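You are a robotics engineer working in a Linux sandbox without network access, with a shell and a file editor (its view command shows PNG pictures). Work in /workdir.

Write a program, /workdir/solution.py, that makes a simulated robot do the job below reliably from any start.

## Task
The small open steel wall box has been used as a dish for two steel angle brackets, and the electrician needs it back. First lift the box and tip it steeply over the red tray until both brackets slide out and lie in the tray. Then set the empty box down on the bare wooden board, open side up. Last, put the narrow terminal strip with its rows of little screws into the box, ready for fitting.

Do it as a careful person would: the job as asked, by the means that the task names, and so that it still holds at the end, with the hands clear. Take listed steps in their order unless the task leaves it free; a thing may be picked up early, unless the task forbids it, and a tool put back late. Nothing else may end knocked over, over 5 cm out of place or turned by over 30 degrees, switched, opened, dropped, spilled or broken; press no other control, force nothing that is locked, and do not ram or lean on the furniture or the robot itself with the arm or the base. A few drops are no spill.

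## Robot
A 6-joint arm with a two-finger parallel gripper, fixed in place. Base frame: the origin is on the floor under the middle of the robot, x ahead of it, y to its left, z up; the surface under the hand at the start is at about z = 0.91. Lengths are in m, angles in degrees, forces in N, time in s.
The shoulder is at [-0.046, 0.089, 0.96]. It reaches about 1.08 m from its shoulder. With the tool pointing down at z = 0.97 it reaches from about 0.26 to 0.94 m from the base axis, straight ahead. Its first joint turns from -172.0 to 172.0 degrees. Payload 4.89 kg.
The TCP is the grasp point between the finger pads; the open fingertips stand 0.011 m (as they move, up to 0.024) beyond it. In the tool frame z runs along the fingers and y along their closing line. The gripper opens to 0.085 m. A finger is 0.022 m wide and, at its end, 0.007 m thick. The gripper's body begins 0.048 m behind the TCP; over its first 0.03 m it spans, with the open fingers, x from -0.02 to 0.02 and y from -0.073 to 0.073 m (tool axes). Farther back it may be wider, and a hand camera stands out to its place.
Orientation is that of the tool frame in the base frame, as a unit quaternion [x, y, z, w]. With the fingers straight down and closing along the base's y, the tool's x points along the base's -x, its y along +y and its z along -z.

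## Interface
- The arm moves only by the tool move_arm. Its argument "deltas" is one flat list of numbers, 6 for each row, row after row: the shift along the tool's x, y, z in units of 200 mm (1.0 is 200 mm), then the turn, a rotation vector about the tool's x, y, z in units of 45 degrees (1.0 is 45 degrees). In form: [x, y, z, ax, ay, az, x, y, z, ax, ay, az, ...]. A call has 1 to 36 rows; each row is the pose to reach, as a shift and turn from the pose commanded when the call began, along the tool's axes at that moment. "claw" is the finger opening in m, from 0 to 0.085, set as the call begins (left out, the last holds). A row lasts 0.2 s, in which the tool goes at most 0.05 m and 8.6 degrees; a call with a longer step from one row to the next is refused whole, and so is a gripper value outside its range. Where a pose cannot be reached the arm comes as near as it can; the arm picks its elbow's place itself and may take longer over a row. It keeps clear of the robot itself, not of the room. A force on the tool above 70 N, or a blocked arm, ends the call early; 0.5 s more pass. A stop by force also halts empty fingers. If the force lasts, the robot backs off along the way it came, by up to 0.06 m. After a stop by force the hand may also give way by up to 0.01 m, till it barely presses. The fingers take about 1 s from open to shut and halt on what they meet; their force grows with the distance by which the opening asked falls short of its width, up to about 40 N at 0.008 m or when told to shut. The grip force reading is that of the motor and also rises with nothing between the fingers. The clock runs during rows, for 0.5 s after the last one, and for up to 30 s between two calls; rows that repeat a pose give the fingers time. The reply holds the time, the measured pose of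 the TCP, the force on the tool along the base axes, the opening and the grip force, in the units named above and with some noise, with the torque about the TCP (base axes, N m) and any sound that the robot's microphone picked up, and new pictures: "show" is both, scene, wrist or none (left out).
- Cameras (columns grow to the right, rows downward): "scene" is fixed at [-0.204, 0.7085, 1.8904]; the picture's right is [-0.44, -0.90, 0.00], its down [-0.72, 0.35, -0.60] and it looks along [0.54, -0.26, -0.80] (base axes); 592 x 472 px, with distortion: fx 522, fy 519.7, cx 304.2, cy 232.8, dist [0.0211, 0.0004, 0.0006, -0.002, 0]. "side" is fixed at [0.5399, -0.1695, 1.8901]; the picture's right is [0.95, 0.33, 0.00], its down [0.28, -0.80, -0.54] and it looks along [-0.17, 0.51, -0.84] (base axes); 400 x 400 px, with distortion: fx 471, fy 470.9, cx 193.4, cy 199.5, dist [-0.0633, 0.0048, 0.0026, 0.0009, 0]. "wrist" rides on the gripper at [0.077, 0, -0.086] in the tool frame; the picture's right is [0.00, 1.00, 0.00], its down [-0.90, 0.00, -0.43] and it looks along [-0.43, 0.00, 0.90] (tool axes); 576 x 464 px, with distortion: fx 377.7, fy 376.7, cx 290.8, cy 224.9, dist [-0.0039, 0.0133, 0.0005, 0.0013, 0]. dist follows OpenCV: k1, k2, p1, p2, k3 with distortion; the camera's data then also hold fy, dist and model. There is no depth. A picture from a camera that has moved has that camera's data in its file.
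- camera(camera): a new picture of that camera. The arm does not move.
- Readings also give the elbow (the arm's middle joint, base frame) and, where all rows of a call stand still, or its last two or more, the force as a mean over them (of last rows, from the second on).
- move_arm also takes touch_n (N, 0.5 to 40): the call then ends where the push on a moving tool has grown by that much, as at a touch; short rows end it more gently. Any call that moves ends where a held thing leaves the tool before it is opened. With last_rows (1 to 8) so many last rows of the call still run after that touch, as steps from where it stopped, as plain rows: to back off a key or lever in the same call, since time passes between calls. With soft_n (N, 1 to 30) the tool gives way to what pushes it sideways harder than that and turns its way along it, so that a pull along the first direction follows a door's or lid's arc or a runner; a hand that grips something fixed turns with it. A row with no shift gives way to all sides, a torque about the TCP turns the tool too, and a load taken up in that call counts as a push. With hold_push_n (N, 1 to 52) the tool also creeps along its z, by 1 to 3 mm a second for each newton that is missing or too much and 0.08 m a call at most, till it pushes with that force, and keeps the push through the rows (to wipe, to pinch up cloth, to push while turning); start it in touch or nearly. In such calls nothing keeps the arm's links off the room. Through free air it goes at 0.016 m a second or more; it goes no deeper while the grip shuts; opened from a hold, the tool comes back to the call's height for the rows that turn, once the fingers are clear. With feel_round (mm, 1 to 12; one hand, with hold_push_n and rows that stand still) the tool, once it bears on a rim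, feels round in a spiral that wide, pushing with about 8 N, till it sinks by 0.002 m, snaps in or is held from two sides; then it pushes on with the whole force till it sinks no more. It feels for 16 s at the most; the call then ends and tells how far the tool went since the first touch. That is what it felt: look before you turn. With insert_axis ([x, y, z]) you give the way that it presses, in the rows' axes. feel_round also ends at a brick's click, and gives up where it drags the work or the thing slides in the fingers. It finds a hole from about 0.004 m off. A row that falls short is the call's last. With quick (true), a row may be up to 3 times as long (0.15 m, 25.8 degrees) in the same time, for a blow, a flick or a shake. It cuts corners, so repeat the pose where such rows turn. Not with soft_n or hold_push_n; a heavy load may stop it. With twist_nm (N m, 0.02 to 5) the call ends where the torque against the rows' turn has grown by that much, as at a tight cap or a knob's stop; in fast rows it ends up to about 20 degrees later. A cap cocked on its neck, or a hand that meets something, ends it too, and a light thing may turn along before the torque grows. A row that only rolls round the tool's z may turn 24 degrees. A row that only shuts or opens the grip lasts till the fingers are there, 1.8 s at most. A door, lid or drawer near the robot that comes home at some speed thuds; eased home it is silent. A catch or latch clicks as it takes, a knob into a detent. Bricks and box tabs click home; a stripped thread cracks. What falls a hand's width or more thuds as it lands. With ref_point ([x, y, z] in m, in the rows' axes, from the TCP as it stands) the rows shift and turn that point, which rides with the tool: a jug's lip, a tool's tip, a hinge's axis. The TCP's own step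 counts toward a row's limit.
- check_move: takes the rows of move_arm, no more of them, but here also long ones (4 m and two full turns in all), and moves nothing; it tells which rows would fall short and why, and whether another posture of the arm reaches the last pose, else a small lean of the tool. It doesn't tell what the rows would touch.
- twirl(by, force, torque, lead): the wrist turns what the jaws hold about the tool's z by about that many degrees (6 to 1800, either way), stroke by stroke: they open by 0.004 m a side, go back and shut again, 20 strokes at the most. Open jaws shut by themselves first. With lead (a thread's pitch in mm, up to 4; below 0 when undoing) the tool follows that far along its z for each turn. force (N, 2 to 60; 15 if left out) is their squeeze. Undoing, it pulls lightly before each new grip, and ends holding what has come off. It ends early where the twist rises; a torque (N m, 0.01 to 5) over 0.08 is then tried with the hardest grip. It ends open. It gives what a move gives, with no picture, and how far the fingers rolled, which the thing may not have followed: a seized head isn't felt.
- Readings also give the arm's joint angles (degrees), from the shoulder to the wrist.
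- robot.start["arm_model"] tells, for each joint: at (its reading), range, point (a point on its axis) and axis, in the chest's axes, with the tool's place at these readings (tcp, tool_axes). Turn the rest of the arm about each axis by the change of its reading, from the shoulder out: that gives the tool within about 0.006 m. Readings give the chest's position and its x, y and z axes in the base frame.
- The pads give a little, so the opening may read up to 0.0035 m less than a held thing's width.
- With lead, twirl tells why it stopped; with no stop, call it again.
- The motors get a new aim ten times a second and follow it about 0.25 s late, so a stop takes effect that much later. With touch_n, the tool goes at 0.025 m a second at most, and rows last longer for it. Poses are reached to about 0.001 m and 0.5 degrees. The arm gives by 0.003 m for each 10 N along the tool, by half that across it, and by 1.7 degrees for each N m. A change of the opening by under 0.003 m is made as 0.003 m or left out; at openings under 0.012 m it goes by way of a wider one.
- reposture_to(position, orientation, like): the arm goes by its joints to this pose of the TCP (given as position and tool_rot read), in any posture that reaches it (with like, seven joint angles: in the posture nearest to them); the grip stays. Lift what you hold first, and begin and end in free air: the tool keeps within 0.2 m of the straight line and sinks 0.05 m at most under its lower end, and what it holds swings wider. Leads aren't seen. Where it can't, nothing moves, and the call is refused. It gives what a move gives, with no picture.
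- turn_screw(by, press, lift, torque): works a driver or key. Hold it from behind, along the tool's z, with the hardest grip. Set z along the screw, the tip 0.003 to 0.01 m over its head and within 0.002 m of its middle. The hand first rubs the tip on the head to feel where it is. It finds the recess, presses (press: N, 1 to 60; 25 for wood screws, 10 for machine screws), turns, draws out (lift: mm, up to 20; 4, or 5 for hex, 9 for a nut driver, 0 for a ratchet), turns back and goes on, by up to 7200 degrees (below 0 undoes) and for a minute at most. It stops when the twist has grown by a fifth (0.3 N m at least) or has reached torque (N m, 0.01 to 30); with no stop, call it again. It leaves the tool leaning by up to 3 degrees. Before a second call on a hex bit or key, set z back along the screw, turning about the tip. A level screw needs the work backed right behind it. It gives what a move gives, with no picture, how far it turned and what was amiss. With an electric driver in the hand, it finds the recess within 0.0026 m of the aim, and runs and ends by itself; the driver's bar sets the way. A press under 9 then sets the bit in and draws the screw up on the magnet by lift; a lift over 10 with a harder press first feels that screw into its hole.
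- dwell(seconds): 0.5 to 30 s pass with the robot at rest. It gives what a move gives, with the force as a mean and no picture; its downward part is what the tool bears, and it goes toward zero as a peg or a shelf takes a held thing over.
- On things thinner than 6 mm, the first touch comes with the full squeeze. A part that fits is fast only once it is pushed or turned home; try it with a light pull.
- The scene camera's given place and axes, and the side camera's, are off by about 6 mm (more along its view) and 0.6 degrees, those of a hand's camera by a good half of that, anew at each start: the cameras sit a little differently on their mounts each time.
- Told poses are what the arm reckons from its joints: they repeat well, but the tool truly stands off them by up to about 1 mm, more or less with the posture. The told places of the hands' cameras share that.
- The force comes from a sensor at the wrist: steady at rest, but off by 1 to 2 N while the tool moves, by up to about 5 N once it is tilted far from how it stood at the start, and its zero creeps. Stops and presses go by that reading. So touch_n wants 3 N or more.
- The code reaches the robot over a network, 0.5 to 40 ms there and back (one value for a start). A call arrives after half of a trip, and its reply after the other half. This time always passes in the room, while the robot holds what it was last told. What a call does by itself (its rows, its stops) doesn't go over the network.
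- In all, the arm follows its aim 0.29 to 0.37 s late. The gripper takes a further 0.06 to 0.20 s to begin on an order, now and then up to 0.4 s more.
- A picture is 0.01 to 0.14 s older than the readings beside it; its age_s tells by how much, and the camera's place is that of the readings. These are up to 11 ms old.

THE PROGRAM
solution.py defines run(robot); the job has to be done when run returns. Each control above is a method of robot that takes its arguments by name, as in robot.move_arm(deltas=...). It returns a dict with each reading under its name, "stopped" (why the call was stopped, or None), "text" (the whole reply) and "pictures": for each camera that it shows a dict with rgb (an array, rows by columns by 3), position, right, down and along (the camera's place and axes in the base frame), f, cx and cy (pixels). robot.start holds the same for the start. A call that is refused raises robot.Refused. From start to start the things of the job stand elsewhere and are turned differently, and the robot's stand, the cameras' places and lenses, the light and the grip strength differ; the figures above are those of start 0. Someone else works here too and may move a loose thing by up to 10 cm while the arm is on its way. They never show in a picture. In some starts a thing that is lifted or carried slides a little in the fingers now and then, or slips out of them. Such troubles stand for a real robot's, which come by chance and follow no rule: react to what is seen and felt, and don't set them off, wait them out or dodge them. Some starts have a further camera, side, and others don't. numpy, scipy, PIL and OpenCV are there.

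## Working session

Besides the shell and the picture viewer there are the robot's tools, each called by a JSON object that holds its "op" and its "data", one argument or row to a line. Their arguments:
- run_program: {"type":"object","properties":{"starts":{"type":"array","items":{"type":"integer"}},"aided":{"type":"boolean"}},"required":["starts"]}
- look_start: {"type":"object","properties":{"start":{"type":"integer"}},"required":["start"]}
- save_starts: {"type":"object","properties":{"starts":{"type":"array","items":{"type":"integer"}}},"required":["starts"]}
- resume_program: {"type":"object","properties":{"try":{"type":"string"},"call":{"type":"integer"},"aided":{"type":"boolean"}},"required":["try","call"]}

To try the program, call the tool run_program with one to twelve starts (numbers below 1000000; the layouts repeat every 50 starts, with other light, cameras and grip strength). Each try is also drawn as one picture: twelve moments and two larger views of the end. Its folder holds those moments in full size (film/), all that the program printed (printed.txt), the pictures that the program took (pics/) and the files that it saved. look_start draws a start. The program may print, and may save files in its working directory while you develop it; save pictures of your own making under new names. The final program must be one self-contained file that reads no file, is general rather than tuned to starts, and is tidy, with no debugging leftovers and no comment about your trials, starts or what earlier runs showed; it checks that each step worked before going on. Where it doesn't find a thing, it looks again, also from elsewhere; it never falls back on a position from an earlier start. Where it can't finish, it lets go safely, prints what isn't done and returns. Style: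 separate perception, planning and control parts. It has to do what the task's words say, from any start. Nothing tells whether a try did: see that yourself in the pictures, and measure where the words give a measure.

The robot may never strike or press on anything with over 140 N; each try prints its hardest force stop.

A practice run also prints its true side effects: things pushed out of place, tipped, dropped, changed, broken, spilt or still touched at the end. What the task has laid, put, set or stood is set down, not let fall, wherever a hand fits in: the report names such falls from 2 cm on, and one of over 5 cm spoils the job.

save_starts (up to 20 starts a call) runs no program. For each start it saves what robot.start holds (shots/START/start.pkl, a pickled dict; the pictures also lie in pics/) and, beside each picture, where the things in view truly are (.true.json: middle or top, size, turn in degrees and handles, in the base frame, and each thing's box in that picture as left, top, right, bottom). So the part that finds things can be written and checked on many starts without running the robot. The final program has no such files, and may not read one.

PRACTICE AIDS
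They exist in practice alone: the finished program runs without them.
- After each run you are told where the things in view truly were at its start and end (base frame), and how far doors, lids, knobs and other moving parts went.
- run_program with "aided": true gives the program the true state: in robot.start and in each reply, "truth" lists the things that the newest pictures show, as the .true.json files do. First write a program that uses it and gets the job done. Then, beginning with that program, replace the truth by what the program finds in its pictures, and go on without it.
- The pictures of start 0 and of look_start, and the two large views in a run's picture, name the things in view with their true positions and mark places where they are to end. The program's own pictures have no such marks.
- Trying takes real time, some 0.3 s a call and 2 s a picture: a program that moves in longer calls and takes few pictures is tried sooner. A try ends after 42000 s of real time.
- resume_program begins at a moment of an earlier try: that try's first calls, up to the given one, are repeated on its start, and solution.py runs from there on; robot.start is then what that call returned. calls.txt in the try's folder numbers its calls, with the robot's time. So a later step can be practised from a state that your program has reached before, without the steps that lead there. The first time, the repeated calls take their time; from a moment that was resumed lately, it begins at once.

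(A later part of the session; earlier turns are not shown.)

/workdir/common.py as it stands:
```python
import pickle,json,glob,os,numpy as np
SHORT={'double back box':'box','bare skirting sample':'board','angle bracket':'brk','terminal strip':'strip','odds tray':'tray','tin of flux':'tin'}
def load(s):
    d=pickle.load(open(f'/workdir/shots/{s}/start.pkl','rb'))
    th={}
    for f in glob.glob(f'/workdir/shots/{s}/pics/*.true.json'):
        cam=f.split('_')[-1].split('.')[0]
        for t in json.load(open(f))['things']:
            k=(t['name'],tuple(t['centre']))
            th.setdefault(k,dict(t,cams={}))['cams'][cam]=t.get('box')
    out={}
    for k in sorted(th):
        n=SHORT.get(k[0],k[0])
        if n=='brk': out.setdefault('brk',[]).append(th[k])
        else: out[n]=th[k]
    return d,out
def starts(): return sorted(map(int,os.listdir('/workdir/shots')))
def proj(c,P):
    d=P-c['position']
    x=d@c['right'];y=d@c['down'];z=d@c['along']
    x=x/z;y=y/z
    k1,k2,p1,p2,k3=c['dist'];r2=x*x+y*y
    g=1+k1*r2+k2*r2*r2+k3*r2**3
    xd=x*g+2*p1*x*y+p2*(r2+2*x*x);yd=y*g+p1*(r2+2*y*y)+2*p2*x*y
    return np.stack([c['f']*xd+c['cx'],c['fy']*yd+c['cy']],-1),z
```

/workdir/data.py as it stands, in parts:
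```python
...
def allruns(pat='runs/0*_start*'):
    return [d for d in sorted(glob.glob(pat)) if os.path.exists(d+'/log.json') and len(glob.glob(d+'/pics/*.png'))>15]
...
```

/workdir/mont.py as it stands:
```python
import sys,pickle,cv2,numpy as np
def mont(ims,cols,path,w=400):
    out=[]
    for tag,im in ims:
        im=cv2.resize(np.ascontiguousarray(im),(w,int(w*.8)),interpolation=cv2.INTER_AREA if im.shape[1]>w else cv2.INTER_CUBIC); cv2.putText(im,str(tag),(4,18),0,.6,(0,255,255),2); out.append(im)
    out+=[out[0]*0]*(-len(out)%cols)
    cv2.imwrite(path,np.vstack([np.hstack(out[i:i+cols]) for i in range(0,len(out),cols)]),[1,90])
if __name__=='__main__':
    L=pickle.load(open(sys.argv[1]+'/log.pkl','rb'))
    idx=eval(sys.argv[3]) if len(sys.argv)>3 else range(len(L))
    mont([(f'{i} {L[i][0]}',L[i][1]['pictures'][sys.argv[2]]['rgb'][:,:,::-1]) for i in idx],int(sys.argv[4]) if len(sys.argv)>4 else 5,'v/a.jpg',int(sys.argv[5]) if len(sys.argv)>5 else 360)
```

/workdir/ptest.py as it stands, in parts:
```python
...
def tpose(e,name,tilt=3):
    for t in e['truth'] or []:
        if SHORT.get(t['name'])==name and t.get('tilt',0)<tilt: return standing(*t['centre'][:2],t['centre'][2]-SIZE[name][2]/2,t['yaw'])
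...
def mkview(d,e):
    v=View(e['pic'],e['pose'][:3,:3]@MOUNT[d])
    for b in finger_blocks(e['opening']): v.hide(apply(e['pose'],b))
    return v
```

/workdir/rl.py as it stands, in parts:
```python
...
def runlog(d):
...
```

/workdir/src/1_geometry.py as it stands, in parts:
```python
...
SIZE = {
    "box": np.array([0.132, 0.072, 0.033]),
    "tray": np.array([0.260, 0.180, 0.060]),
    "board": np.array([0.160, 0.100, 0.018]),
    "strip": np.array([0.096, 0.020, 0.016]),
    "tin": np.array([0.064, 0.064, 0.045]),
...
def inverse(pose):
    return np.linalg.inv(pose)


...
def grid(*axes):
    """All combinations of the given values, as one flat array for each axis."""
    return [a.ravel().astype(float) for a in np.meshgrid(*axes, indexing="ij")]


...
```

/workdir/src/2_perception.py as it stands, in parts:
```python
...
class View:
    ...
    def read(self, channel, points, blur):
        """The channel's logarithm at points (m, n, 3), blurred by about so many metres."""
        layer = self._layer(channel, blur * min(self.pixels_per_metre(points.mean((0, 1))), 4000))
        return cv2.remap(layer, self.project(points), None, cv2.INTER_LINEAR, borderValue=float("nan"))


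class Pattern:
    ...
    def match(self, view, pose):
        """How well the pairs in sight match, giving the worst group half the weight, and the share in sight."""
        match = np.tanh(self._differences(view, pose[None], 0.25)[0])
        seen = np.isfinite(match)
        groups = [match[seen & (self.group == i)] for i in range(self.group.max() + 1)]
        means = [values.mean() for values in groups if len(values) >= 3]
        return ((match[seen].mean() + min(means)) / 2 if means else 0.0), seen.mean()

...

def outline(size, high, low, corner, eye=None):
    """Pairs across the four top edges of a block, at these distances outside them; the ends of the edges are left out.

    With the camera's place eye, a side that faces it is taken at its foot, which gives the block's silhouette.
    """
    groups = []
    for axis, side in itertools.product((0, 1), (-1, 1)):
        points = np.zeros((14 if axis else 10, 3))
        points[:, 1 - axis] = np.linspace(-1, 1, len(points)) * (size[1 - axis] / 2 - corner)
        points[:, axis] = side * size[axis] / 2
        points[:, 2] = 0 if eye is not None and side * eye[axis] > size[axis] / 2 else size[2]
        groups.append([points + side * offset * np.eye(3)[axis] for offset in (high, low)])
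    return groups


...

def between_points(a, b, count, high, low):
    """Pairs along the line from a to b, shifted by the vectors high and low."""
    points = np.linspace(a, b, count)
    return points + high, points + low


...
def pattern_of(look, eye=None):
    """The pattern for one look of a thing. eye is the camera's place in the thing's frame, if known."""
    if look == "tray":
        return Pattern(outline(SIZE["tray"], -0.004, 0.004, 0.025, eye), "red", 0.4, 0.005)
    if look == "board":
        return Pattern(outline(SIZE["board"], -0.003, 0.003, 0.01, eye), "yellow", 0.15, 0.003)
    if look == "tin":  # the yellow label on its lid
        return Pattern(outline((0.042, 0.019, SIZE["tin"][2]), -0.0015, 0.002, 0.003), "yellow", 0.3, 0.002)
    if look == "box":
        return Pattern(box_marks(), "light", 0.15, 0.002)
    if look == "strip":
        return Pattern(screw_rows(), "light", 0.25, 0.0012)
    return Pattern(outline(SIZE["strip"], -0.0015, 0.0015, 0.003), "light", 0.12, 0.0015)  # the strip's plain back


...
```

```bash
cd /workdir && cat src/4_control.py aidjob.py
```

```text
# ======================================================================================================================
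# Control
# ======================================================================================================================


class Dropped(Failure):
    """The held thing has left the fingers."""


class Blocked(Failure):
    """A move did not get to its end."""


class Hand:
    """Moves the tool along paths of poses and works the gripper."""

    MAX_ROWS = 36

    def __init__(self, robot):
        self.robot = robot
        self.reply = robot.start
        self.aim = self.pose  # the commanded pose, from which a call's rows count
        self.load = None

    @property
    def pose(self):
        pose = shift(*self.reply["position"])
        pose[:3, :3] = Rotation.from_quat(self.reply["tool_rot"]).as_matrix()
        return pose

    @property
    def opening(self):
        return self.reply["opening"]

    def holds(self, name):
        return abs(self.opening - SIZE[name][1]) < 0.005

    def _deltas(self, poses):
        local = inverse(self.aim) @ poses
        turns = Rotation.from_matrix(local[:, :3, :3]).as_rotvec(degrees=True)
        for i in range(1, len(turns)):  # carries on past half a turn instead of jumping back
            if np.linalg.norm(turns[i] - turns[i - 1]) > 180:
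                turns[i] *= 1 - 360 / np.linalg.norm(turns[i])
        return np.column_stack([local[:, :3, 3] / 0.2, turns / 45]).ravel().tolist()

    def _rows(self, path, step, angle):
        """The path from the commanded pose on, cut into even rows."""
        path = np.vstack([self.aim[None], path])
        length, turned = apart(path[:-1], path[1:])
        way = np.concatenate([[0], np.cumsum(np.maximum(length / step, turned / angle) + 1e-6)])
        at = np.interp(np.linspace(0, way[-1], int(np.ceil(way[-1])) + 1)[1:], way, np.arange(len(path)))
        index = np.minimum(at.astype(int), len(path) - 2)
        share = (at - index)[:, None]
        a, b = path[index], path[index + 1]
        start = Rotation.from_matrix(a[:, :3, :3])
        swing = (start.inv() * Rotation.from_matrix(b[:, :3, :3])).as_rotvec()
        rows = shift(*(a[:, :3, 3] + share * (b - a)[:, :3, 3]).T)
        rows[:, :3, :3] = (start * Rotation.from_rotvec(share * swing)).as_matrix()
        return rows

    def can_follow(self, path):
        """Asks the robot whether it gets along the path without meeting its limits or itself."""
        rows = self._rows(path, 0.04, 12.0)
        rows = rows[np.unique(np.linspace(0, len(rows) - 1, self.MAX_ROWS).round().astype(int))]
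        try:
            return "fall short" not in self.robot.check_move(deltas=self._deltas(rows))["text"]
        except self.robot.Refused:
            return True

    def _call(self, rows, **options):
        """One call of move_arm; tells whether it got to its last row."""
        self.reply = self.robot.move_arm(deltas=self._deltas(rows), **options)
        distance, angle = apart(self.pose, rows[-1])
        arrived = not self.reply["stopped"] and distance < 0.004 and angle < 2
        if arrived:
            self.aim = rows[-1]
        elif "changed by as much" in (self.reply["stopped"] or ""):
            self.aim = shift(*(self.pose - rows[-1])[:3, 3]) @ rows[np.argmin(apart(rows, self.pose)[0])]
            self.aim[:3, 3] = self.pose[:3, 3]
        else:
            self.aim = self.pose
        if self.load and not self.holds(self.load.name):
            name, self.load = self.load.name, None
            raise Dropped(f"the {name} slipped out of the fingers")
        return arrived

    def follow(self, path, step=0.03, angle=6.0):
        """Goes along a path through free air."""
        rows = self._rows(np.reshape(path, (-1, 4, 4)), step, angle)
        for part in np.array_split(rows, -(-len(rows) // self.MAX_ROWS)):
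            if not self._call(part):
                raise Blocked(f"the arm stopped short: {self.reply['stopped'] or 'out of reach'}")

    def feel(self, path, step=0.004, force=4.0):
        """Goes slowly along a short path; tells whether it ended at a touch."""
        rows = self._rows(np.reshape(path, (-1, 4, 4)), step, 2.0)
        for part in np.array_split(rows, -(-len(rows) // self.MAX_ROWS)):
            if not self._call(part, touch_n=force):
                return True
        return False

    def grip(self, opening):
        """Sets the fingers and waits till they are there."""
        rows = 3 + int(abs(self.opening - opening) / 0.017)
        self._call(np.array([self.aim] * rows), claw=float(opening))

    def picture(self, camera):
        """A new picture, or None where there is no such camera."""
        if camera not in self.robot.start["pictures"]:
            return None
        return self.robot.camera(camera=camera)["pictures"][camera]


import json
class Logged:
    def __init__(s,r): s.r=r; s.start=r.start; s.Refused=r.Refused; s.n=0; s.tag=''; s.log=[]; s.truth=r.start.get('truth'); s.note('start',r.start,{})
    def note(s,name,rep,kw):
        extra={k:v for k,v in rep.items() if k not in s.start and not k.startswith(('joints allow','stopped in','every row','mean force','stops so'))}
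        if rep.get('pictures') and 'truth' in rep: s.truth=rep['truth']
        extra.pop('taken',0)
        if extra or rep.get('stopped') and 'as much' not in rep['stopped']:
            print(f"#{s.n} {s.tag} {name} t={rep.get('clock')} p={rep.get('position')} op={rep.get('opening')} F={rep.get('force')}",{k:v for k,v in kw.items() if k!='deltas'} or '',(rep['stopped'] or '')[:110],extra or '')
        s.log.append(dict(n=s.n,tag=s.tag,name=name,rep={k:v for k,v in rep.items() if k!='pictures'},cams=list(rep.get('pictures') or {})))
        json.dump(s.log,open('log.json','w'))
    def __getattr__(s,name):
        def f(**kw):
            rep=getattr(s.r,name)(**kw); s.n+=1; s.note(name,rep,kw); return rep
        return f
NAMES={'double back box':'box','bare skirting sample':'board','terminal strip':'strip','odds tray':'tray','tin of flux':'tin'}
def held(name,thing,tool):
    H=inverse(tool)@thing
    if H[2,0]+H[0,0]<0: H=H@turn(Z,180.)
    p=np.degrees(np.arctan2(-H[2,0],H[0,0]))
    return Load(name,shift(H[0,3],0,H[2,3])@turn(Y,p)@turn(X,180.))
def run(robot):
    np.set_printoptions(precision=3,suppress=True,linewidth=200)
    R=Logged(robot); arm=Arm(robot.start); H=Hand(R); T={}; P=Planner(arm,T); seen={}
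    def upd():
        for t in R.truth:
            if t['name'] in NAMES:
                n=NAMES[t['name']]; new=standing(*t['centre'][:2],t['foot_top_z'][0],t['yaw'])
                if H.load and H.load.name==n:
                    c=(inverse(H.pose@H.load.pose)@[*t['centre'],1])[:3]-[0,0,SIZE[n][2]/2]; dt=t['tilt']-tilt_of(H.pose@H.load.pose)
                    if np.abs(c-seen.get(n,0)).max()>.003: print('   held',R.tag,n,c,round(dt)); seen[n]=c
                    continue
                if n in T and (apart(T[n],new)[0]>.004 or abs(wrap(apart(T[n],new)[1],180))>3) and not R.tag.endswith('_put'): print('   MOVED',R.tag,n,T[n][:3,3],round(yaw_of(T[n])),'->',t['centre'],t['yaw'],t['tilt'])
                T[n]=new
    def look(tag,*cams):
        R.tag=tag
        for c in cams or ('wrist',): H.picture(c); upd()
    def go(goal):
        for path in P.routes(H.aim,goal,H.opening,H.load):
            if H.can_follow(path): return H.follow(path)
        raise Failure('no route')
    def see(n,d,*cams,tag='see_'):
        go(P.views(T[n][:3,3],H.aim,d,H.load)[0]); look(tag+n,*cams)
    upd()
    c=robot.start['pictures']['scene']; hit=c['position']+c['along']*(COUNTER-c['position'][2])/c['along'][2]
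    for v in P.lookouts(bearing(hit-arm.base))[:6]:
        H.follow(P.between(H.aim,v),step=.045,angle=8.); look('survey')
    def pick(name,plan):
        for k in range(4):
            was=T[name].copy(); g,op=plan()
            if k==0:
                go(P.drawn_back(g,.13)); look(name+'_far')
                if apart(was,T[name])[0]>.004: continue
            if abs(op-H.opening)>.003: H.grip(op)
            go(P.drawn_back(g,HOVER)); look(name+'_near')
            if apart(was,T[name])[0]>.004: continue
            if H.feel(P.descent(g[None])[0]): print('TOUCHED'); H.follow(P.drawn_back(g,HOVER)); continue
            look(name+'_down'); H.grip(0); look(name+'_closed')
            if not H.holds(name): H.grip(op); H.follow(P.drawn_back(g,HOVER)); continue
            H.load=held(name,T[name],g)
            try: H.follow(P.drawn_back(g,.08),step=.02)
            except Dropped:
                print('DROP',name,H.pose[2,3]-g[2,3]); H.grip(op); look(name+'_dropped'); continue
            look(name+'_lifted'); return
        raise Failure('no pick')
    def put(pose,op):
        name=H.load.name
        go(P.drawn_back(pose,HOVER)); look(name+'_over','wrist','scene')
        H.follow(P.descent(pose[None])[0][:3],step=.012)
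        t=H.feel(shift(z=-.006)@pose,step=.002)
        if not t or np.abs((H.pose-pose)[:3,3]).max()>.0025: print('touch',name,t,(H.pose-pose)[:3,3])
        T[name]=H.pose@H.load.pose; T[name]=standing(*T[name][:3,3],yaw_of(T[name])); H.load=None; H.grip(op)
        H.follow(P.descent(pose[None])[0][2::-1],step=.015); H.follow(P.drawn_back(pose,.12)); look(name+'_put')
    def retry(f):
        for k in range(3):
            try: return f()
            except Dropped as e:
                print('DROPPED',R.tag,e,H.pose[:3,3]); H.grip(.085); look('dropped','wrist','scene','side'); print([(t['name'][:6],t['centre'],t.get('yaw'),t.get('tilt')) for t in R.truth])
    def boxjob():
        if not P.box_grasps(T['box'],(45.,)):
            was=T['box']; pick('box',lambda:(P.box_grasps(T['box'],(25.,15.,5.))[0],.085)); put(P.parking(H.load,was)[0],.085)
        pick('box',lambda:(P.box_grasps(T['box'],(45.,))[0],.085))
        if P.box_full:
            side=np.sign(arm.posture(H.aim)[5]); a,b=P.pours(H.load,side,118)[0]
            go(a[0]); look('over_tray','wrist','scene'); a,b=P.pours(H.load,side,118)[0]; go(a[0])
            H.follow(a,step=.02); H.follow(b,step=.008,angle=2.); R.dwell(seconds=.7); look('tipped','wrist')
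            lip=(H.pose@H.load.pose@[.066,0,.033,1])[:3]; fr=inverse(standing(*lip,bearing(H.pose[:3,2]))); P.box_full=False
            H.follow(np.vstack([b[::-1],a[::-1]]),step=.02); look('level','wrist','scene')
            print('BRK',side,[(np.round((fr@[*t['centre'],1])[:2],3).tolist(),t['tilt']) for t in R.truth if 'brack' in t['name']],(fr@T['tray'])[:2,3],round(wrap(yaw_of(fr@T['tray']),180)))
        see('tray',.3,tag='past_'); see('board',.28,tag='past_')
        put(P.box_places(H.load)[0],.085)
    def stripjob():
        pick('strip',lambda:P.strip_grasps(T['strip'])[0])
        go(P.drawn_back(P.strip_places(H.load)[0][0],.12)); look('over_box')
        put(P.strip_places(H.load)[0][0],.027)
    try:
        for n in ('board','tray','strip'): see(n,.33 if n=='tray' else .28)
        retry(boxjob); retry(stripjob)
        H.grip(.085); see('box',.27,tag='end_'); see('tray',.3,'wrist','scene',tag='end_')
    except (Failure,IndexError) as e:
        print('FAILED',R.tag,repr(e)); R.dwell(seconds=1); look('failed','wrist','scene','side'); print([(t['name'],t['centre'],t.get('yaw'),t.get('tilt')) for t in R.truth])
```

```bash
cd /workdir && cat ptest.py t4.py t5.py data.py rl.py; ls runs; ls runs/010_start27 runs/010_start27/pics | head -80
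```

```text
import sys,time,warnings
from data import *
from common import SHORT
for f in ('1_geometry','2_perception'): exec(open(f'src/{f}.py').read())
np.set_printoptions(precision=1,suppress=True,linewidth=200)
def tpose(e,name,tilt=3):
    for t in e['truth'] or []:
        if SHORT.get(t['name'])==name and t.get('tilt',0)<tilt: return standing(*t['centre'][:2],t['centre'][2]-SIZE[name][2]/2,t['yaw'])
MOUNT=pickle.load(open('/workdir/mounts2.pkl','rb')) if os.path.exists('/workdir/mounts2.pkl') else {}
def mkview(d,e):
    v=View(e['pic'],e['pose'][:3,:3]@MOUNT[d])
    for b in finger_blocks(e['opening']): v.hide(apply(e['pose'],b))
    return v
exec(open('/workdir/ptest.py').read())
from multiprocessing import Pool
cv2.setNumThreads(1)
LOOKS=sys.argv[1].split(',')
def job(d):
    L=[e for e in runlog(d) if e['cam']=='wrist']; R=[]; T={}
    for e in L:
        for n in('tin','tray','board','box','strip'):
            if n not in T and tpose(e,n) is not None: T[n]=tpose(e,n)
    for e in L:
        if e['tag'] not in('survey','see_board','see_tray','see_strip','box_far'): continue
        if e['tag']=='box_far' and R and R[-1][2]=='box_far': break
        v=mkview(d,e); g=v.gaze(COUNTER)
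        for n in LOOKS:
            if n not in T: continue
            t0=time.time(); p,m,s=search(v,n,COUNTER,g,.33); r=inverse(T[n])@p; tm,ts=pattern_of(n,(inverse(T[n])@[*v.position,1])[:3]).match(v,T[n])
            R.append((n,d,e['tag'],e['n'],m,s,r[0,3],r[1,3],0 if n=='tin' else wrap(yaw_of(r),180),ts,v.pixels_per_metre(T[n][:3,3]),time.time()-t0))
    return R
R=sum(Pool(2).map(job,allruns()),[]); pickle.dump(R,open('/tmp/R.pkl','wb'))
for n in LOOKS:
    X_=[r for r in R if r[0]==n]; ok=[r for r in X_ if np.hypot(r[6],r[7])<.007 and abs(r[8])<4]; bad=[r for r in X_ if r not in ok]
    good=[r for r in ok if r[5]>.6]
    print(n,'n',len(X_),'ok',len(good),'match pct',np.percentile([r[4] for r in good],[0,2,10,50]).round(2).tolist(),'err rms',np.sqrt(np.mean([np.square(r[6:9]) for r in good],0))*[1000,1000,1],'time %.2f'%np.mean([r[-1] for r in X_]))
    f=lambda r:f'{r[1][5:]}#{r[3]} m{r[4]:.2f} s{r[5]:.2f} e{r[6]*1000:.0f},{r[7]*1000:.0f},{r[8]:.0f} ts{r[9]:.2f}'
    print('  worst false:',[f(r) for r in sorted([r for r in bad if r[5]>.5],key=lambda r:-r[4])[:5]])
    miss=[r for r in bad if r[9]>.8]; print('  missed',len(miss),[f(r) for r in miss[:5]])
exec(open('/workdir/ptest.py').read())
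from mont import mont
ims=[]
def draw(v,pat,p,crop=110):
    K=3; im=cv2.resize(np.clip(v.picture['rgb'][:,:,::-1]*1.3,0,255).astype(np.uint8),None,fx=K,fy=K,interpolation=cv2.INTER_CUBIC)
    im[cv2.resize(v.hidden,None,fx=K,fy=K)>0,0]=160
    for P,c in((pat.high,(0,255,0)),(pat.low,(255,0,255))):
        for uv in (v.project(apply(p,P))+.5)*K: cv2.circle(im,tuple(uv.astype(int).tolist()),2,c,-1)
    c=((v.project(p[:3,3]))*K).astype(int); h=crop*K; w=int(h*1.25); im=cv2.copyMakeBorder(im,h,h,w,w,0); return im[max(c[1],0):c[1]+2*h,max(c[0],0):c[0]+2*w]
def get(d,n): return [e for e in runlog(d) if e['n']==n][0]
if __name__=='__main__':
  for d,n in(('runs/010_start22',8),('runs/010_start27',10)):
    e=get(d,n); v=mkview(d,e); p,m,s=search(v,'strip',COUNTER,v.gaze(COUNTER),.33); ims.append(('strip',draw(v,pattern_of('strip'),p,90))); print(p[:3,3]*100)
  for d,tag,n,c in(('runs/009_start17','see_strip','tin',50),('runs/009_start14','see_strip','tin',50),('runs/010_start21','see_board','board',110),('runs/010_start26','see_board','board',110),('runs/010_start24','see_tray','tray',220),('runs/010_start26','see_tray','tray',220)):
    e=[e for e in runlog(d) if e['tag']==tag][0]; v=mkview(d,e); t=tpose(e,n); pat=pattern_of(n,(inverse(t)@[*v.position,1])[:3]); ims.append((n,draw(v,pat,t,c)))
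  mont(ims,4,'v/a.jpg',490)
import glob,os,pickle
from rl import runlog
def allruns(pat='runs/0*_start*'):
    return [d for d in sorted(glob.glob(pat)) if os.path.exists(d+'/log.json') and len(glob.glob(d+'/pics/*.png'))>15]
def pics(tags,cam='wrist',pat='runs/0*_start*',first=False):
    for d in allruns(pat):
        seen=set()
        for e in runlog(d):
            if e['cam']==cam and (tags is None or e['tag'] in tags) and not(first and e['tag'] in seen):
                seen.add(e['tag']); e['run']=d.split('/')[1].replace('_start','s'); yield e
"""load a logged run: list of dicts with tag, cam, picture, truth, pose"""
import json,glob,os,cv2,numpy as np
from scipy.spatial.transform import Rotation
from common import SHORT
def runlog(d):
    log=json.load(open(d+'/log.json')); files=sorted(glob.glob(d+'/pics/*.png')); out=[]; rep=log[0]['rep']
    queue={c:[f for f in files if f.endswith(c+'.png')] for c in('wrist','scene','side')}
    for e in log:
        if 'position' in e['rep']: rep=e['rep']
        for c in e['cams']:
            if not queue[c]: continue
            f=queue[c].pop(0); p=json.load(open(f[:-4]+'.json')); p={k:(np.array(v) if isinstance(v,list) else v) for k,v in p.items()}
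            p['rgb']=cv2.imread(f)[:,:,::-1].copy(); pose=np.eye(4); pose[:3,3]=rep['position']; pose[:3,:3]=Rotation.from_quat(rep['tool_rot']).as_matrix()
            out.append(dict(tag=e['tag'],cam=c,pic=p,truth=e['rep'].get('truth'),pose=pose,opening=rep['opening'],n=e['n'],file=f))
    return out
if __name__=='__main__':
    import sys; from mont import mont
    L=[e for e in runlog(sys.argv[1]) if e['cam']==sys.argv[2]]
    mont([(f"{e['n']} {e['tag']}",e['pic']['rgb'][:,:,::-1]) for e in L],int(sys.argv[3]) if len(sys.argv)>3 else 5,'v/a.jpg',int(sys.argv[4]) if len(sys.argv)>4 else 380)
003_start8
004_start8
005_start0
005_start8
006_start0
006_start1
006_start3
007_start0
007_start1
007_start3
008_start0
008_start1
008_start2
008_start4
008_start5
008_start6
008_start7
008_start9
009_start10
009_start11
009_start12
009_start13
009_start14
009_start15
009_start16
009_start17
009_start2
009_start9
010_start11
010_start18
010_start19
010_start20
010_start21
010_start22
010_start23
010_start24
010_start25
010_start26
010_start27
010_start28
runs/010_start27:
calls.txt
film
film.png
log.json
pics
printed.txt
solution.py

runs/010_start27/pics:
000_scene.json
000_scene.png
000_side.json
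000_side.png
000_wrist.json
000_wrist.png
002_wrist.json
002_wrist.png
005_wrist.json
005_wrist.png
007_wrist.json
007_wrist.png
009_wrist.json
009_wrist.png
012_wrist.json
012_wrist.png
014_wrist.json
014_wrist.png
018_wrist.json
018_wrist.png
021_wrist.json
021_wrist.png
025_wrist.json
025_wrist.png
031_wrist.json
031_wrist.png
034_wrist.json
034_wrist.png
036_wrist.json
036_wrist.png
039_wrist.json
039_wrist.png
041_wrist.json
041_wrist.png
044_wrist.json
044_wrist.png
045_scene.json
045_scene.png
053_wrist.json
053_wrist.png
056_wrist.json
056_wrist.png
057_scene.json
057_scene.png
060_wrist.json
060_wrist.png
064_wrist.json
064_wrist.png
067_wrist.json
067_wrist.png
068_scene.json
068_scene.png
075_wrist.json
075_wrist.png
079_wrist.json
079_wrist.png
083_wrist.json
083_wrist.png
086_wrist.json
086_wrist.png
088_wrist.json
088_wrist.png
090_wrist.json
090_wrist.png
095_wrist.json
095_wrist.png
096_scene.json
096_scene.png
097_side.json
097_side.png
```

```bash
cd /workdir && python rl.py runs/010_start22 wrist 6 330; cat mont.py; cat runs/010_start22/printed.txt | head -30
```

```text
import sys,pickle,cv2,numpy as np
def mont(ims,cols,path,w=400):
    out=[]
    for tag,im in ims:
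        im=cv2.resize(np.ascontiguousarray(im),(w,int(w*.8)),interpolation=cv2.INTER_AREA if im.shape[1]>w else cv2.INTER_CUBIC); cv2.putText(im,str(tag),(4,18),0,.6,(0,255,255),2); out.append(im)
    out+=[out[0]*0]*(-len(out)%cols)
    cv2.imwrite(path,np.vstack([np.hstack(out[i:i+cols]) for i in range(0,len(out),cols)]),[1,90])
if __name__=='__main__':
    L=pickle.load(open(sys.argv[1]+'/log.pkl','rb'))
    idx=eval(sys.argv[3]) if len(sys.argv)>3 else range(len(L))
    mont([(f'{i} {L[i][0]}',L[i][1]['pictures'][sys.argv[2]]['rgb'][:,:,::-1]) for i in idx],int(sys.argv[4]) if len(sys.argv)>4 else 5,'v/a.jpg',int(sys.argv[5]) if len(sys.argv)>5 else 360)
BRK 1.0 [([-0.086, 0.039], 135), ([-0.019, 0.013], 135)] [-0.027 -0.001] -62
```

View /workdir/v/a.jpg

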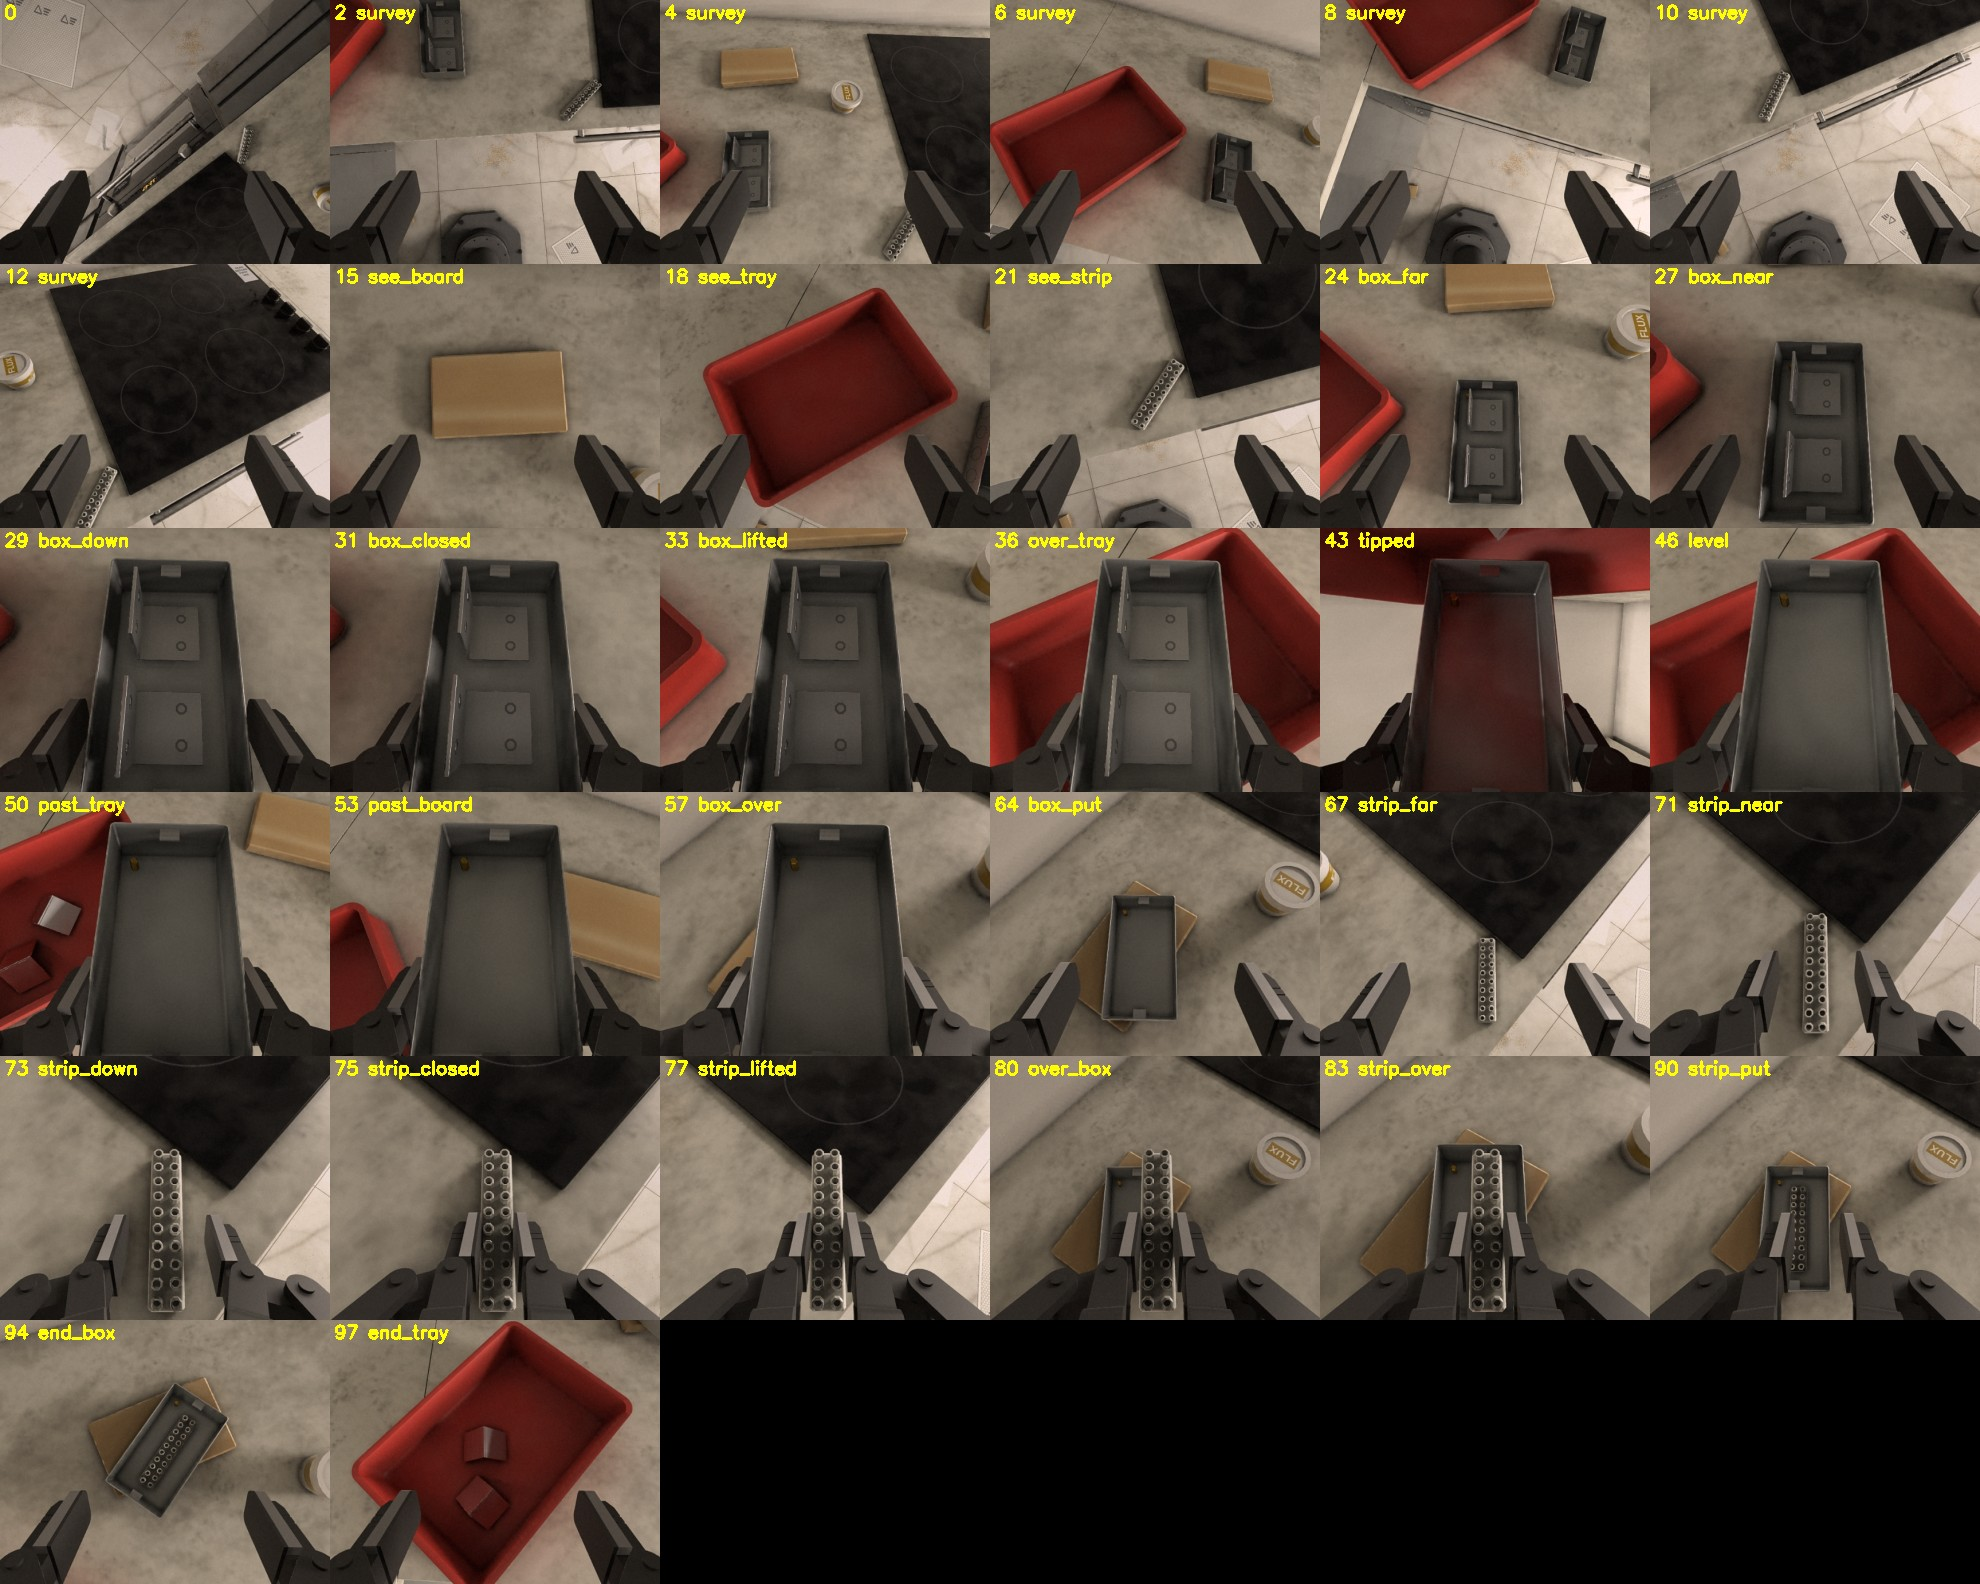

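```bash
cd /workdir && python - <<'E'
import re
s=open('src/2_perception.py').read()
old=s[s.index('def outline('):s.index('def between_points')]
new='''def outline(size, high, low, corner, eye=None, taper=0.0):
    """Pairs across the four top edges of a block, at these distances outside them; the ends of the edges are left out.

    With the camera's place eye, a side that faces it is taken at its foot, which gives the block's silhouette.
    taper is how far the foot stands in from the top.
    """
    groups = []
    for axis, side in itertools.product((0, 1), (-1, 1)):
        faces = eye is not None and side * eye[axis] > size[axis] / 2 + taper * (eye[2] / size[2] - 1)
        half = np.array(size[:2]) / 2 - faces * taper
        points = np.zeros((14 if axis else 10, 3))
        points[:, 1 - axis] = np.linspace(-1, 1, len(points)) * (half[1 - axis] - corner)
        points[:, axis] = side * half[axis]
        points[:, 2] = 0 if faces else size[2]
        groups.append([points + side * offset * np.eye(3)[axis] for offset in (high, low)])
    return groups


def screw_rows():
    """Pairs from the bright turrets of the strip's 2 x 10 screws to their dark middles.

    They are grouped along its length, and those that point along it form a group too, which plain lines do not match.
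    """
    groups = []
    for angles, parts in (((45, 135, 225, 315), 5), ((0, 180), 1)):
        x, y, angle = grid((np.arange(10) - 4.5) * 0.0095, (-0.005, 0.005), np.radians(angles))
        middles = np.column_stack([x, y, np.full_like(x, SIZE["strip"][2])])
        turrets = middles + 0.0025 * np.column_stack([np.cos(angle), np.sin(angle), 0 * angle])
        groups += zip(np.split(turrets, parts), np.split(middles, parts))
    return groups


'''
s=s.replace(old,new)
open('src/2_perception.py','w').write(s)
E
cat > t6.py <<'E'
exec(open('/workdir/ptest.py').read())
# profile across the tray's and board's edges, top and foot
import collections
for n,ch in(('tray','red'),('board','yellow')):
    acc=collections.defaultdict(list); off=np.arange(-.03,.0125,.002) if n=='tray' else np.arange(-.01,.0105,.001)
    for d in allruns():
        for e in runlog(d):
            if e['cam']!='wrist' or e['tag'] not in('survey','see_tray','see_board','see_strip'): continue
            t=tpose(e,n)
            if t is None: continue
            v=mkview(d,e); eye=(inverse(t)@[*v.position,1])[:3]; S=SIZE[n]
            for axis,side in itertools.product((0,1),(-1,1)):
                slope=(side*eye[axis]-S[axis]/2)/(eye[2]-S[2]); k=np.digitize(slope,[-.2,0,.1,.2,.3,.45,.7])
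                for z in(S[2],0):
                    p=np.zeros((len(off),9,3)); p[...,1-axis]=np.linspace(-.6,.6,9)*S[1-axis]/2; p[...,axis]=side*(S[axis]/2+off[:,None]); p[...,2]=z
                    r=v.read(ch,p@t[:3,:3].T+t[:3,3],.0005).mean(1)
                    if np.isfinite(r).all(): acc[k,z>0,axis if n=='board' else 0].append(r-r[-1])
    print(n,(off*1000).round().astype(int))
    for k in sorted(acc):
        if k[1] or k[0]>2: print(k[0],'top ' if k[1] else 'foot',k[2],len(acc[k]),(np.median(acc[k],0)*100).round().astype(int))
E
python t6.py
```

```text
tray [-30 -28 -26 -24 -22 -20 -18 -16 -14 -12 -10  -8  -6  -4  -2   0   2   4   6   8  10  12]
0 top  0 80 [104 105 106 106 107 107 107 107 106 105 103 101  98  94  90  88  79  27   3   0   0   0]
1 top  0 20 [81 81 82 81 81 80 79 80 81 83 85 87 88 84 80 78 74 33  3  0  0  0]
2 top  0 6 [77 78 76 76 77 76 76 75 75 75 74 74 77 81 75 75 70 29  4  1  0  0]
3 foot 0 5 [76 75 76 77 77 77 77 76 76 72 74 73 70 62 47 29  6  1  1  1  0  0]
3 top  0 5 [81 81 79 79 82 78 78 78 78 76 76 78 78 83 72 77 77 64 40 18  0  0]
4 foot 0 1 [79 77 77 76 77 77 83 72 77 78 78 66 54 47 31  8  1  1  1  1  1  0]
5 foot 0 6 [84 85 83 81 80 82 81 74 70 62 57 52 47 38 19  6  1  1  1  1  0  0]
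5 top  0 4 [27 27 26 28 29 27 29 28 27 26 25 26 26 30 23 22 25 24 19 12  5  0]
6 foot 0 11 [84 81 80 82 80 79 78 73 68 65 62 59 55 41 18  3  2  2  1  1  0  0]
6 top  0 8 [12 12 13 12 13 12 13 13 14 13 13 14 14  7 10  6  5  8 11  9  3  0]
7 foot 0 2 [91 87 73 56 49 46 45 44 44 42 42 43 50 41 21  8  3  2  1  1  1  0]
7 top  0 1 [-10 -10  -9 -10 -11 -10 -12 -12 -11 -11 -12 -12 -11 -11 -17 -23 -16  -8  -6   1   3   0]
board [-10  -9  -8  -7  -6  -5  -4  -3  -2  -1   0   1   2   3   4   5   6   7   8   9  10]
0 top  0 73 [21 21 21 21 21 21 20 19 15 10  6  2  1  0  0  0  0  0  0  0  0]
0 top  1 44 [21 20 20 20 19 18 17 15 12  8  5  1  1  0  0  0  0  0  0  0  0]
1 top  0 9 [21 21 21 21 20 21 20 21 16 13  8  3  0  0  0  0  0  0  0  0  0]
1 top  1 31 [21 20 20 20 19 20 20 18 16 11  8  3  1  0  0  0  0  0  0  0  0]
2 top  1 4 [21 20 20 19 19 18 18 17 17 15 12  8  4  0  0  0  0  0  0  0  0]
4 foot 0 2 [21 22 22 20 17 14 14 14 12 10  8  8  5  2  1  1  1  1  0  0  0]
4 foot 1 2 [20 19 18 17 16 15 13 11  9  8  5  2  1  1  1  1  0  0  0  0  0]
4 top  0 2 [20 20 20 20 20 21 21 20 19 16 13 13 12 11  9  7  6  3  1  0  0]
4 top  1 2 [21 20 20 20 19 18 17 16 15 15 13 11  9  7  5  2  1  0  0  0  0]
5 foot 0 13 [20 20 21 20 19 18 17 14 12  9  5  3  0  0  0  0  0  0  0  0  0]
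5 foot 1 8 [17 17 18 19 18 18 16 13 10  7  4  2  1  1  0  0  0  0  0  0  0]
5 top  0 12 [20 20 20 20 20 20 20 20 20 20 20 19 17 15 12  9  7  4  1  0  0]
5 top  1 7 [20 20 20 20 19 18 17 17 17 18 19 18 17 14 11  9  4  2  1  0  0]
6 foot 0 6 [21 21 21 21 20 18 17 15 12 10  8  5  2  1  1  1  1  0  0  0  0]
6 foot 1 9 [17 16 16 14 13 10  9  7  6  5  3  3  2  2  2  1  1  1  0  0  0]
6 top  0 6 [12 12 13 13 13 13 13 11 10 11 12 12 12 11 10 10  9  7  4  2  0]
6 top  1 8 [20 20 19 19 17 16 16 16 16 16 15 14 13 12 11 10  9  7  5  2  0]
7 foot 0 4 [20 20 20 19 18 16 14 12  9  6  2  1  1  1  0  0  0  0  0  0  0]
7 foot 1 8 [19 18 17 17 16 16 14 12 11  9  7  4  2  1  1  0  0  0  0  0  0]
7 top  0 3 [4 4 4 4 4 4 3 3 3 4 5 5 5 5 4 4 4 3 3 1 0]
7 top  1 7 [7 7 7 7 7 7 7 7 6 4 3 3 5 5 5 4 3 3 2 1 0]
```

```bash
cd /workdir && python - <<'E'
s=open('src/2_perception.py').read()
s=s.replace('outline(SIZE["tray"], -0.004, 0.004, 0.025, eye), "red", 0.4','outline(SIZE["tray"], -0.001, 0.007, 0.025, eye, 0.006), "red", 0.4')
s=s.replace('outline(SIZE["board"], -0.003, 0.003, 0.01, eye), "yellow", 0.15','outline(SIZE["board"], -0.004, 0.002, 0.01, eye), "yellow", 0.1')
s=s.replace('-0.0015, 0.002, 0.003), "yellow", 0.3, 0.002','-0.0015, 0.002, 0.003), "yellow", 0.15, 0.002')
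open('src/2_perception.py','w').write(s)
E
python t4.py tray,board,tin,strip
```

```text
tray n 184 ok 41 match pct [0.6, 0.65, 0.91, 0.96] err rms [1.3 1.7 0.6] time 0.11
  worst false: ['010_start24#6 m0.42 s0.79 e-0,-2,-5 ts0.81', '010_start19#6 m0.31 s0.60 e-37,38,87 ts0.54', '010_start21#8 m0.24 s0.62 e-3,-31,3 ts0.38', '009_start10#7 m0.11 s0.52 e15,381,-78 ts0.08', '010_start23#15 m0.09 s0.52 e171,-325,80 ts0.06']
  missed 1 ['010_start24#6 m0.42 s0.79 e-0,-2,-5 ts0.81']
board n 184 ok 61 match pct [0.73, 0.75, 0.81, 0.92] err rms [1.3 1.6 0.5] time 0.14
  worst false: ['010_start21#4 m0.53 s0.81 e4,-7,-6 ts0.77', '010_start25#6 m0.38 s0.71 e16,-283,-71 ts0.00', '010_start25#10 m0.33 s0.67 e75,-313,-77 ts0.00', '010_start21#2 m0.32 s0.69 e-50,-458,77 ts0.00', '008_start4#14 m0.32 s0.54 e-18,-2,-0 ts0.46']
  missed 0 []
tin n 184 ok 65 match pct [0.71, 0.71, 0.77, 0.88] err rms [1.8 1.7 0. ] time 0.14
  worst false: ['010_start21#2 m0.80 s0.52 e-19,36,0 ts0.00', '010_start24#18 m0.40 s1.00 e134,454,0 ts0.00', '010_start21#8 m0.39 s0.60 e-420,522,0 ts0.00', '008_start7#8 m0.33 s0.60 e-337,494,0 ts0.00', '010_start24#4 m0.32 s1.00 e114,412,0 ts0.00']
  missed 0 []
strip n 184 ok 65 match pct [0.83, 0.84, 0.88, 1.0] err rms [1.3 1.  0.4] time 0.74
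  worst false: ['010_start22#12 m1.00 s0.70 e-19,-1,0 ts0.90', '010_start19#25 m1.00 s0.73 e19,-1,0 ts0.93', '009_start14#17 m1.00 s0.80 e11,-1,-0 ts0.90', '010_start27#8 m0.69 s1.00 e-10,-0,0 ts1.00', '010_start27#25 m0.50 s0.59 e-0,-10,0 ts0.19']
  missed 4 ['009_start14#17 m1.00 s0.80 e11,-1,-0 ts0.90', '010_start19#25 m1.00 s0.73 e19,-1,0 ts0.93', '010_start22#12 m1.00 s0.70 e-19,-1,0 ts0.90', '010_start27#8 m0.69 s1.00 e-10,-0,0 ts1.00']
```

```bash
cd /workdir && grep -H "held" runs/0{07,08,09,10}*/printed.txt | grep -v stopped | cut -c1-150 | head -60
```

```text
runs/007_start3/printed.txt:   held box [ 0.016 -0.001  0.028] 0
runs/007_start3/printed.txt:   held box [ 0.016 -0.     0.028] 0
runs/007_start3/printed.txt:   held box [ 0.016 -0.     0.028] 0
runs/007_start3/printed.txt:   held box [ 0.016 -0.     0.028] 0
runs/007_start3/printed.txt:   held box [0.016 0.001 0.027] 92
runs/007_start3/printed.txt:   held box [0.017 0.001 0.027] 118
runs/007_start3/printed.txt:   held box [0.017 0.001 0.027] 118
runs/007_start3/printed.txt:   held box [ 0.016 -0.001  0.028] 0
runs/007_start3/printed.txt:   held box [ 0.016 -0.001  0.028] 0
runs/007_start3/printed.txt:   held box [ 0.013 -0.001  0.03 ] 9
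runs/007_start3/printed.txt:   held box [ 0.014 -0.002  0.03 ] 9
runs/007_start3/printed.txt:   held box [ 0.015 -0.001  0.031] 4
runs/007_start3/printed.txt:   held box [ 0.015 -0.001  0.031] 4
runs/008_start4/printed.txt:   held box_lifted box [-0.    -0.    -0.004] 3
runs/008_start4/printed.txt:   held over_tray box [ 0.    -0.    -0.004] 6
runs/008_start4/printed.txt:   held over_tray box [ 0.    -0.    -0.004] 6
runs/008_start4/printed.txt:   held over_tray box [ 0.    -0.    -0.004] 6
runs/008_start4/printed.txt:   held rolled box [ 0.    -0.    -0.005] 6
runs/008_start4/printed.txt:   held tipped box [ 0.002 -0.001 -0.003] 2
runs/008_start4/printed.txt:   held tipped box [ 0.002 -0.001 -0.003] 2
runs/008_start4/printed.txt:   held level box [ 0.006  0.    -0.005] 4
runs/008_start4/printed.txt:   held level box [ 0.006  0.    -0.005] 4
runs/008_start4/printed.txt:   held past_tray box [ 0.006  0.001 -0.005] 4
runs/008_start4/printed.txt:   held past_board box [ 0.005  0.    -0.005] 4
runs/008_start4/printed.txt:   held box_over box [ 0.006  0.001 -0.007] 6
runs/008_start4/printed.txt:   held box_over box [ 0.006  0.001 -0.007] 6
runs/008_start4/printed.txt:   held over_box strip [ 0.001  0.    -0.003] 8
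runs/008_start4/printed.txt:   held strip_over strip [ 0.001  0.001 -0.003] 8
runs/008_start4/printed.txt:   held strip_over strip [ 0.001  0.001 -0.003] 8
runs/008_start5/printed.txt:   held level box [ 0.003  0.    -0.002] 1
runs/008_start5/printed.txt:   held level box [ 0.003  0.    -0.002] 1
runs/008_start5/printed.txt:   held past_tray box [ 0.003 -0.    -0.002] 1
runs/008_start5/printed.txt:   held past_board box [ 0.003 -0.    -0.002] 1
runs/008_start5/printed.txt:   held box_over box [ 0.004  0.    -0.002] 1
runs/008_start5/printed.txt:   held box_over box [ 0.004  0.    -0.002] 1
runs/008_start5/printed.txt:   held over_box strip [-0.     0.    -0.003] 0
runs/008_start5/printed.txt:   held strip_over strip [-0.    -0.    -0.003] 0
runs/008_start5/printed.txt:   held strip_over strip [-0.    -0.    -0.003] 0
runs/008_start6/printed.txt:   held box_lifted box [-0.001  0.    -0.004] 3
runs/008_start6/printed.txt:   held over_tray box [-0.001  0.001 -0.004] 5
runs/008_start6/printed.txt:   held over_tray box [-0.001  0.001 -0.004] 5
runs/008_start6/printed.txt:   held over_tray box [-0.001  0.001 -0.004] 5
runs/008_start6/printed.txt:   held rolled box [-0.001  0.    -0.003] 5
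runs/008_start6/printed.txt:   held tipped box [-0.     0.    -0.003] 5
runs/008_start6/printed.txt:   held tipped box [-0.     0.    -0.003] 5
runs/008_start6/printed.txt:   held level box [-0.001  0.    -0.004] 5
runs/008_start6/printed.txt:   held level box [-0.001  0.    -0.004] 5
runs/008_start6/printed.txt:   held past_tray box [-0.001  0.001 -0.004] 6
runs/008_start6/printed.txt:   held past_board box [-0.001  0.001 -0.004] 5
runs/008_start6/printed.txt:   held box_over box [-0.001  0.001 -0.004] 5
runs/008_start6/printed.txt:   held box_over box [-0.001  0.001 -0.004] 5
runs/008_start7/printed.txt:   held over_tray box [ 0.001  0.    -0.004] 4
runs/008_start7/printed.txt:   held over_tray box [ 0.001  0.    -0.004] 4
runs/008_start7/printed.txt:   held over_tray box [ 0.001  0.    -0.004] 4
runs/008_start7/printed.txt:   held rolled box [ 0.005 -0.    -0.007] 5
runs/008_start7/printed.txt:   held tipped box [ 0.008 -0.    -0.006] 3
runs/008_start7/printed.txt:   held tipped box [ 0.008 -0.    -0.006] 3
runs/008_start7/printed.txt:   held level box [ 0.008  0.001 -0.006] 3
runs/008_start7/printed.txt:   held level box [ 0.008  0.001 -0.006] 3
runs/008_start7/printed.txt:   held past_tray box [ 0.007  0.    -0.006] 3
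```

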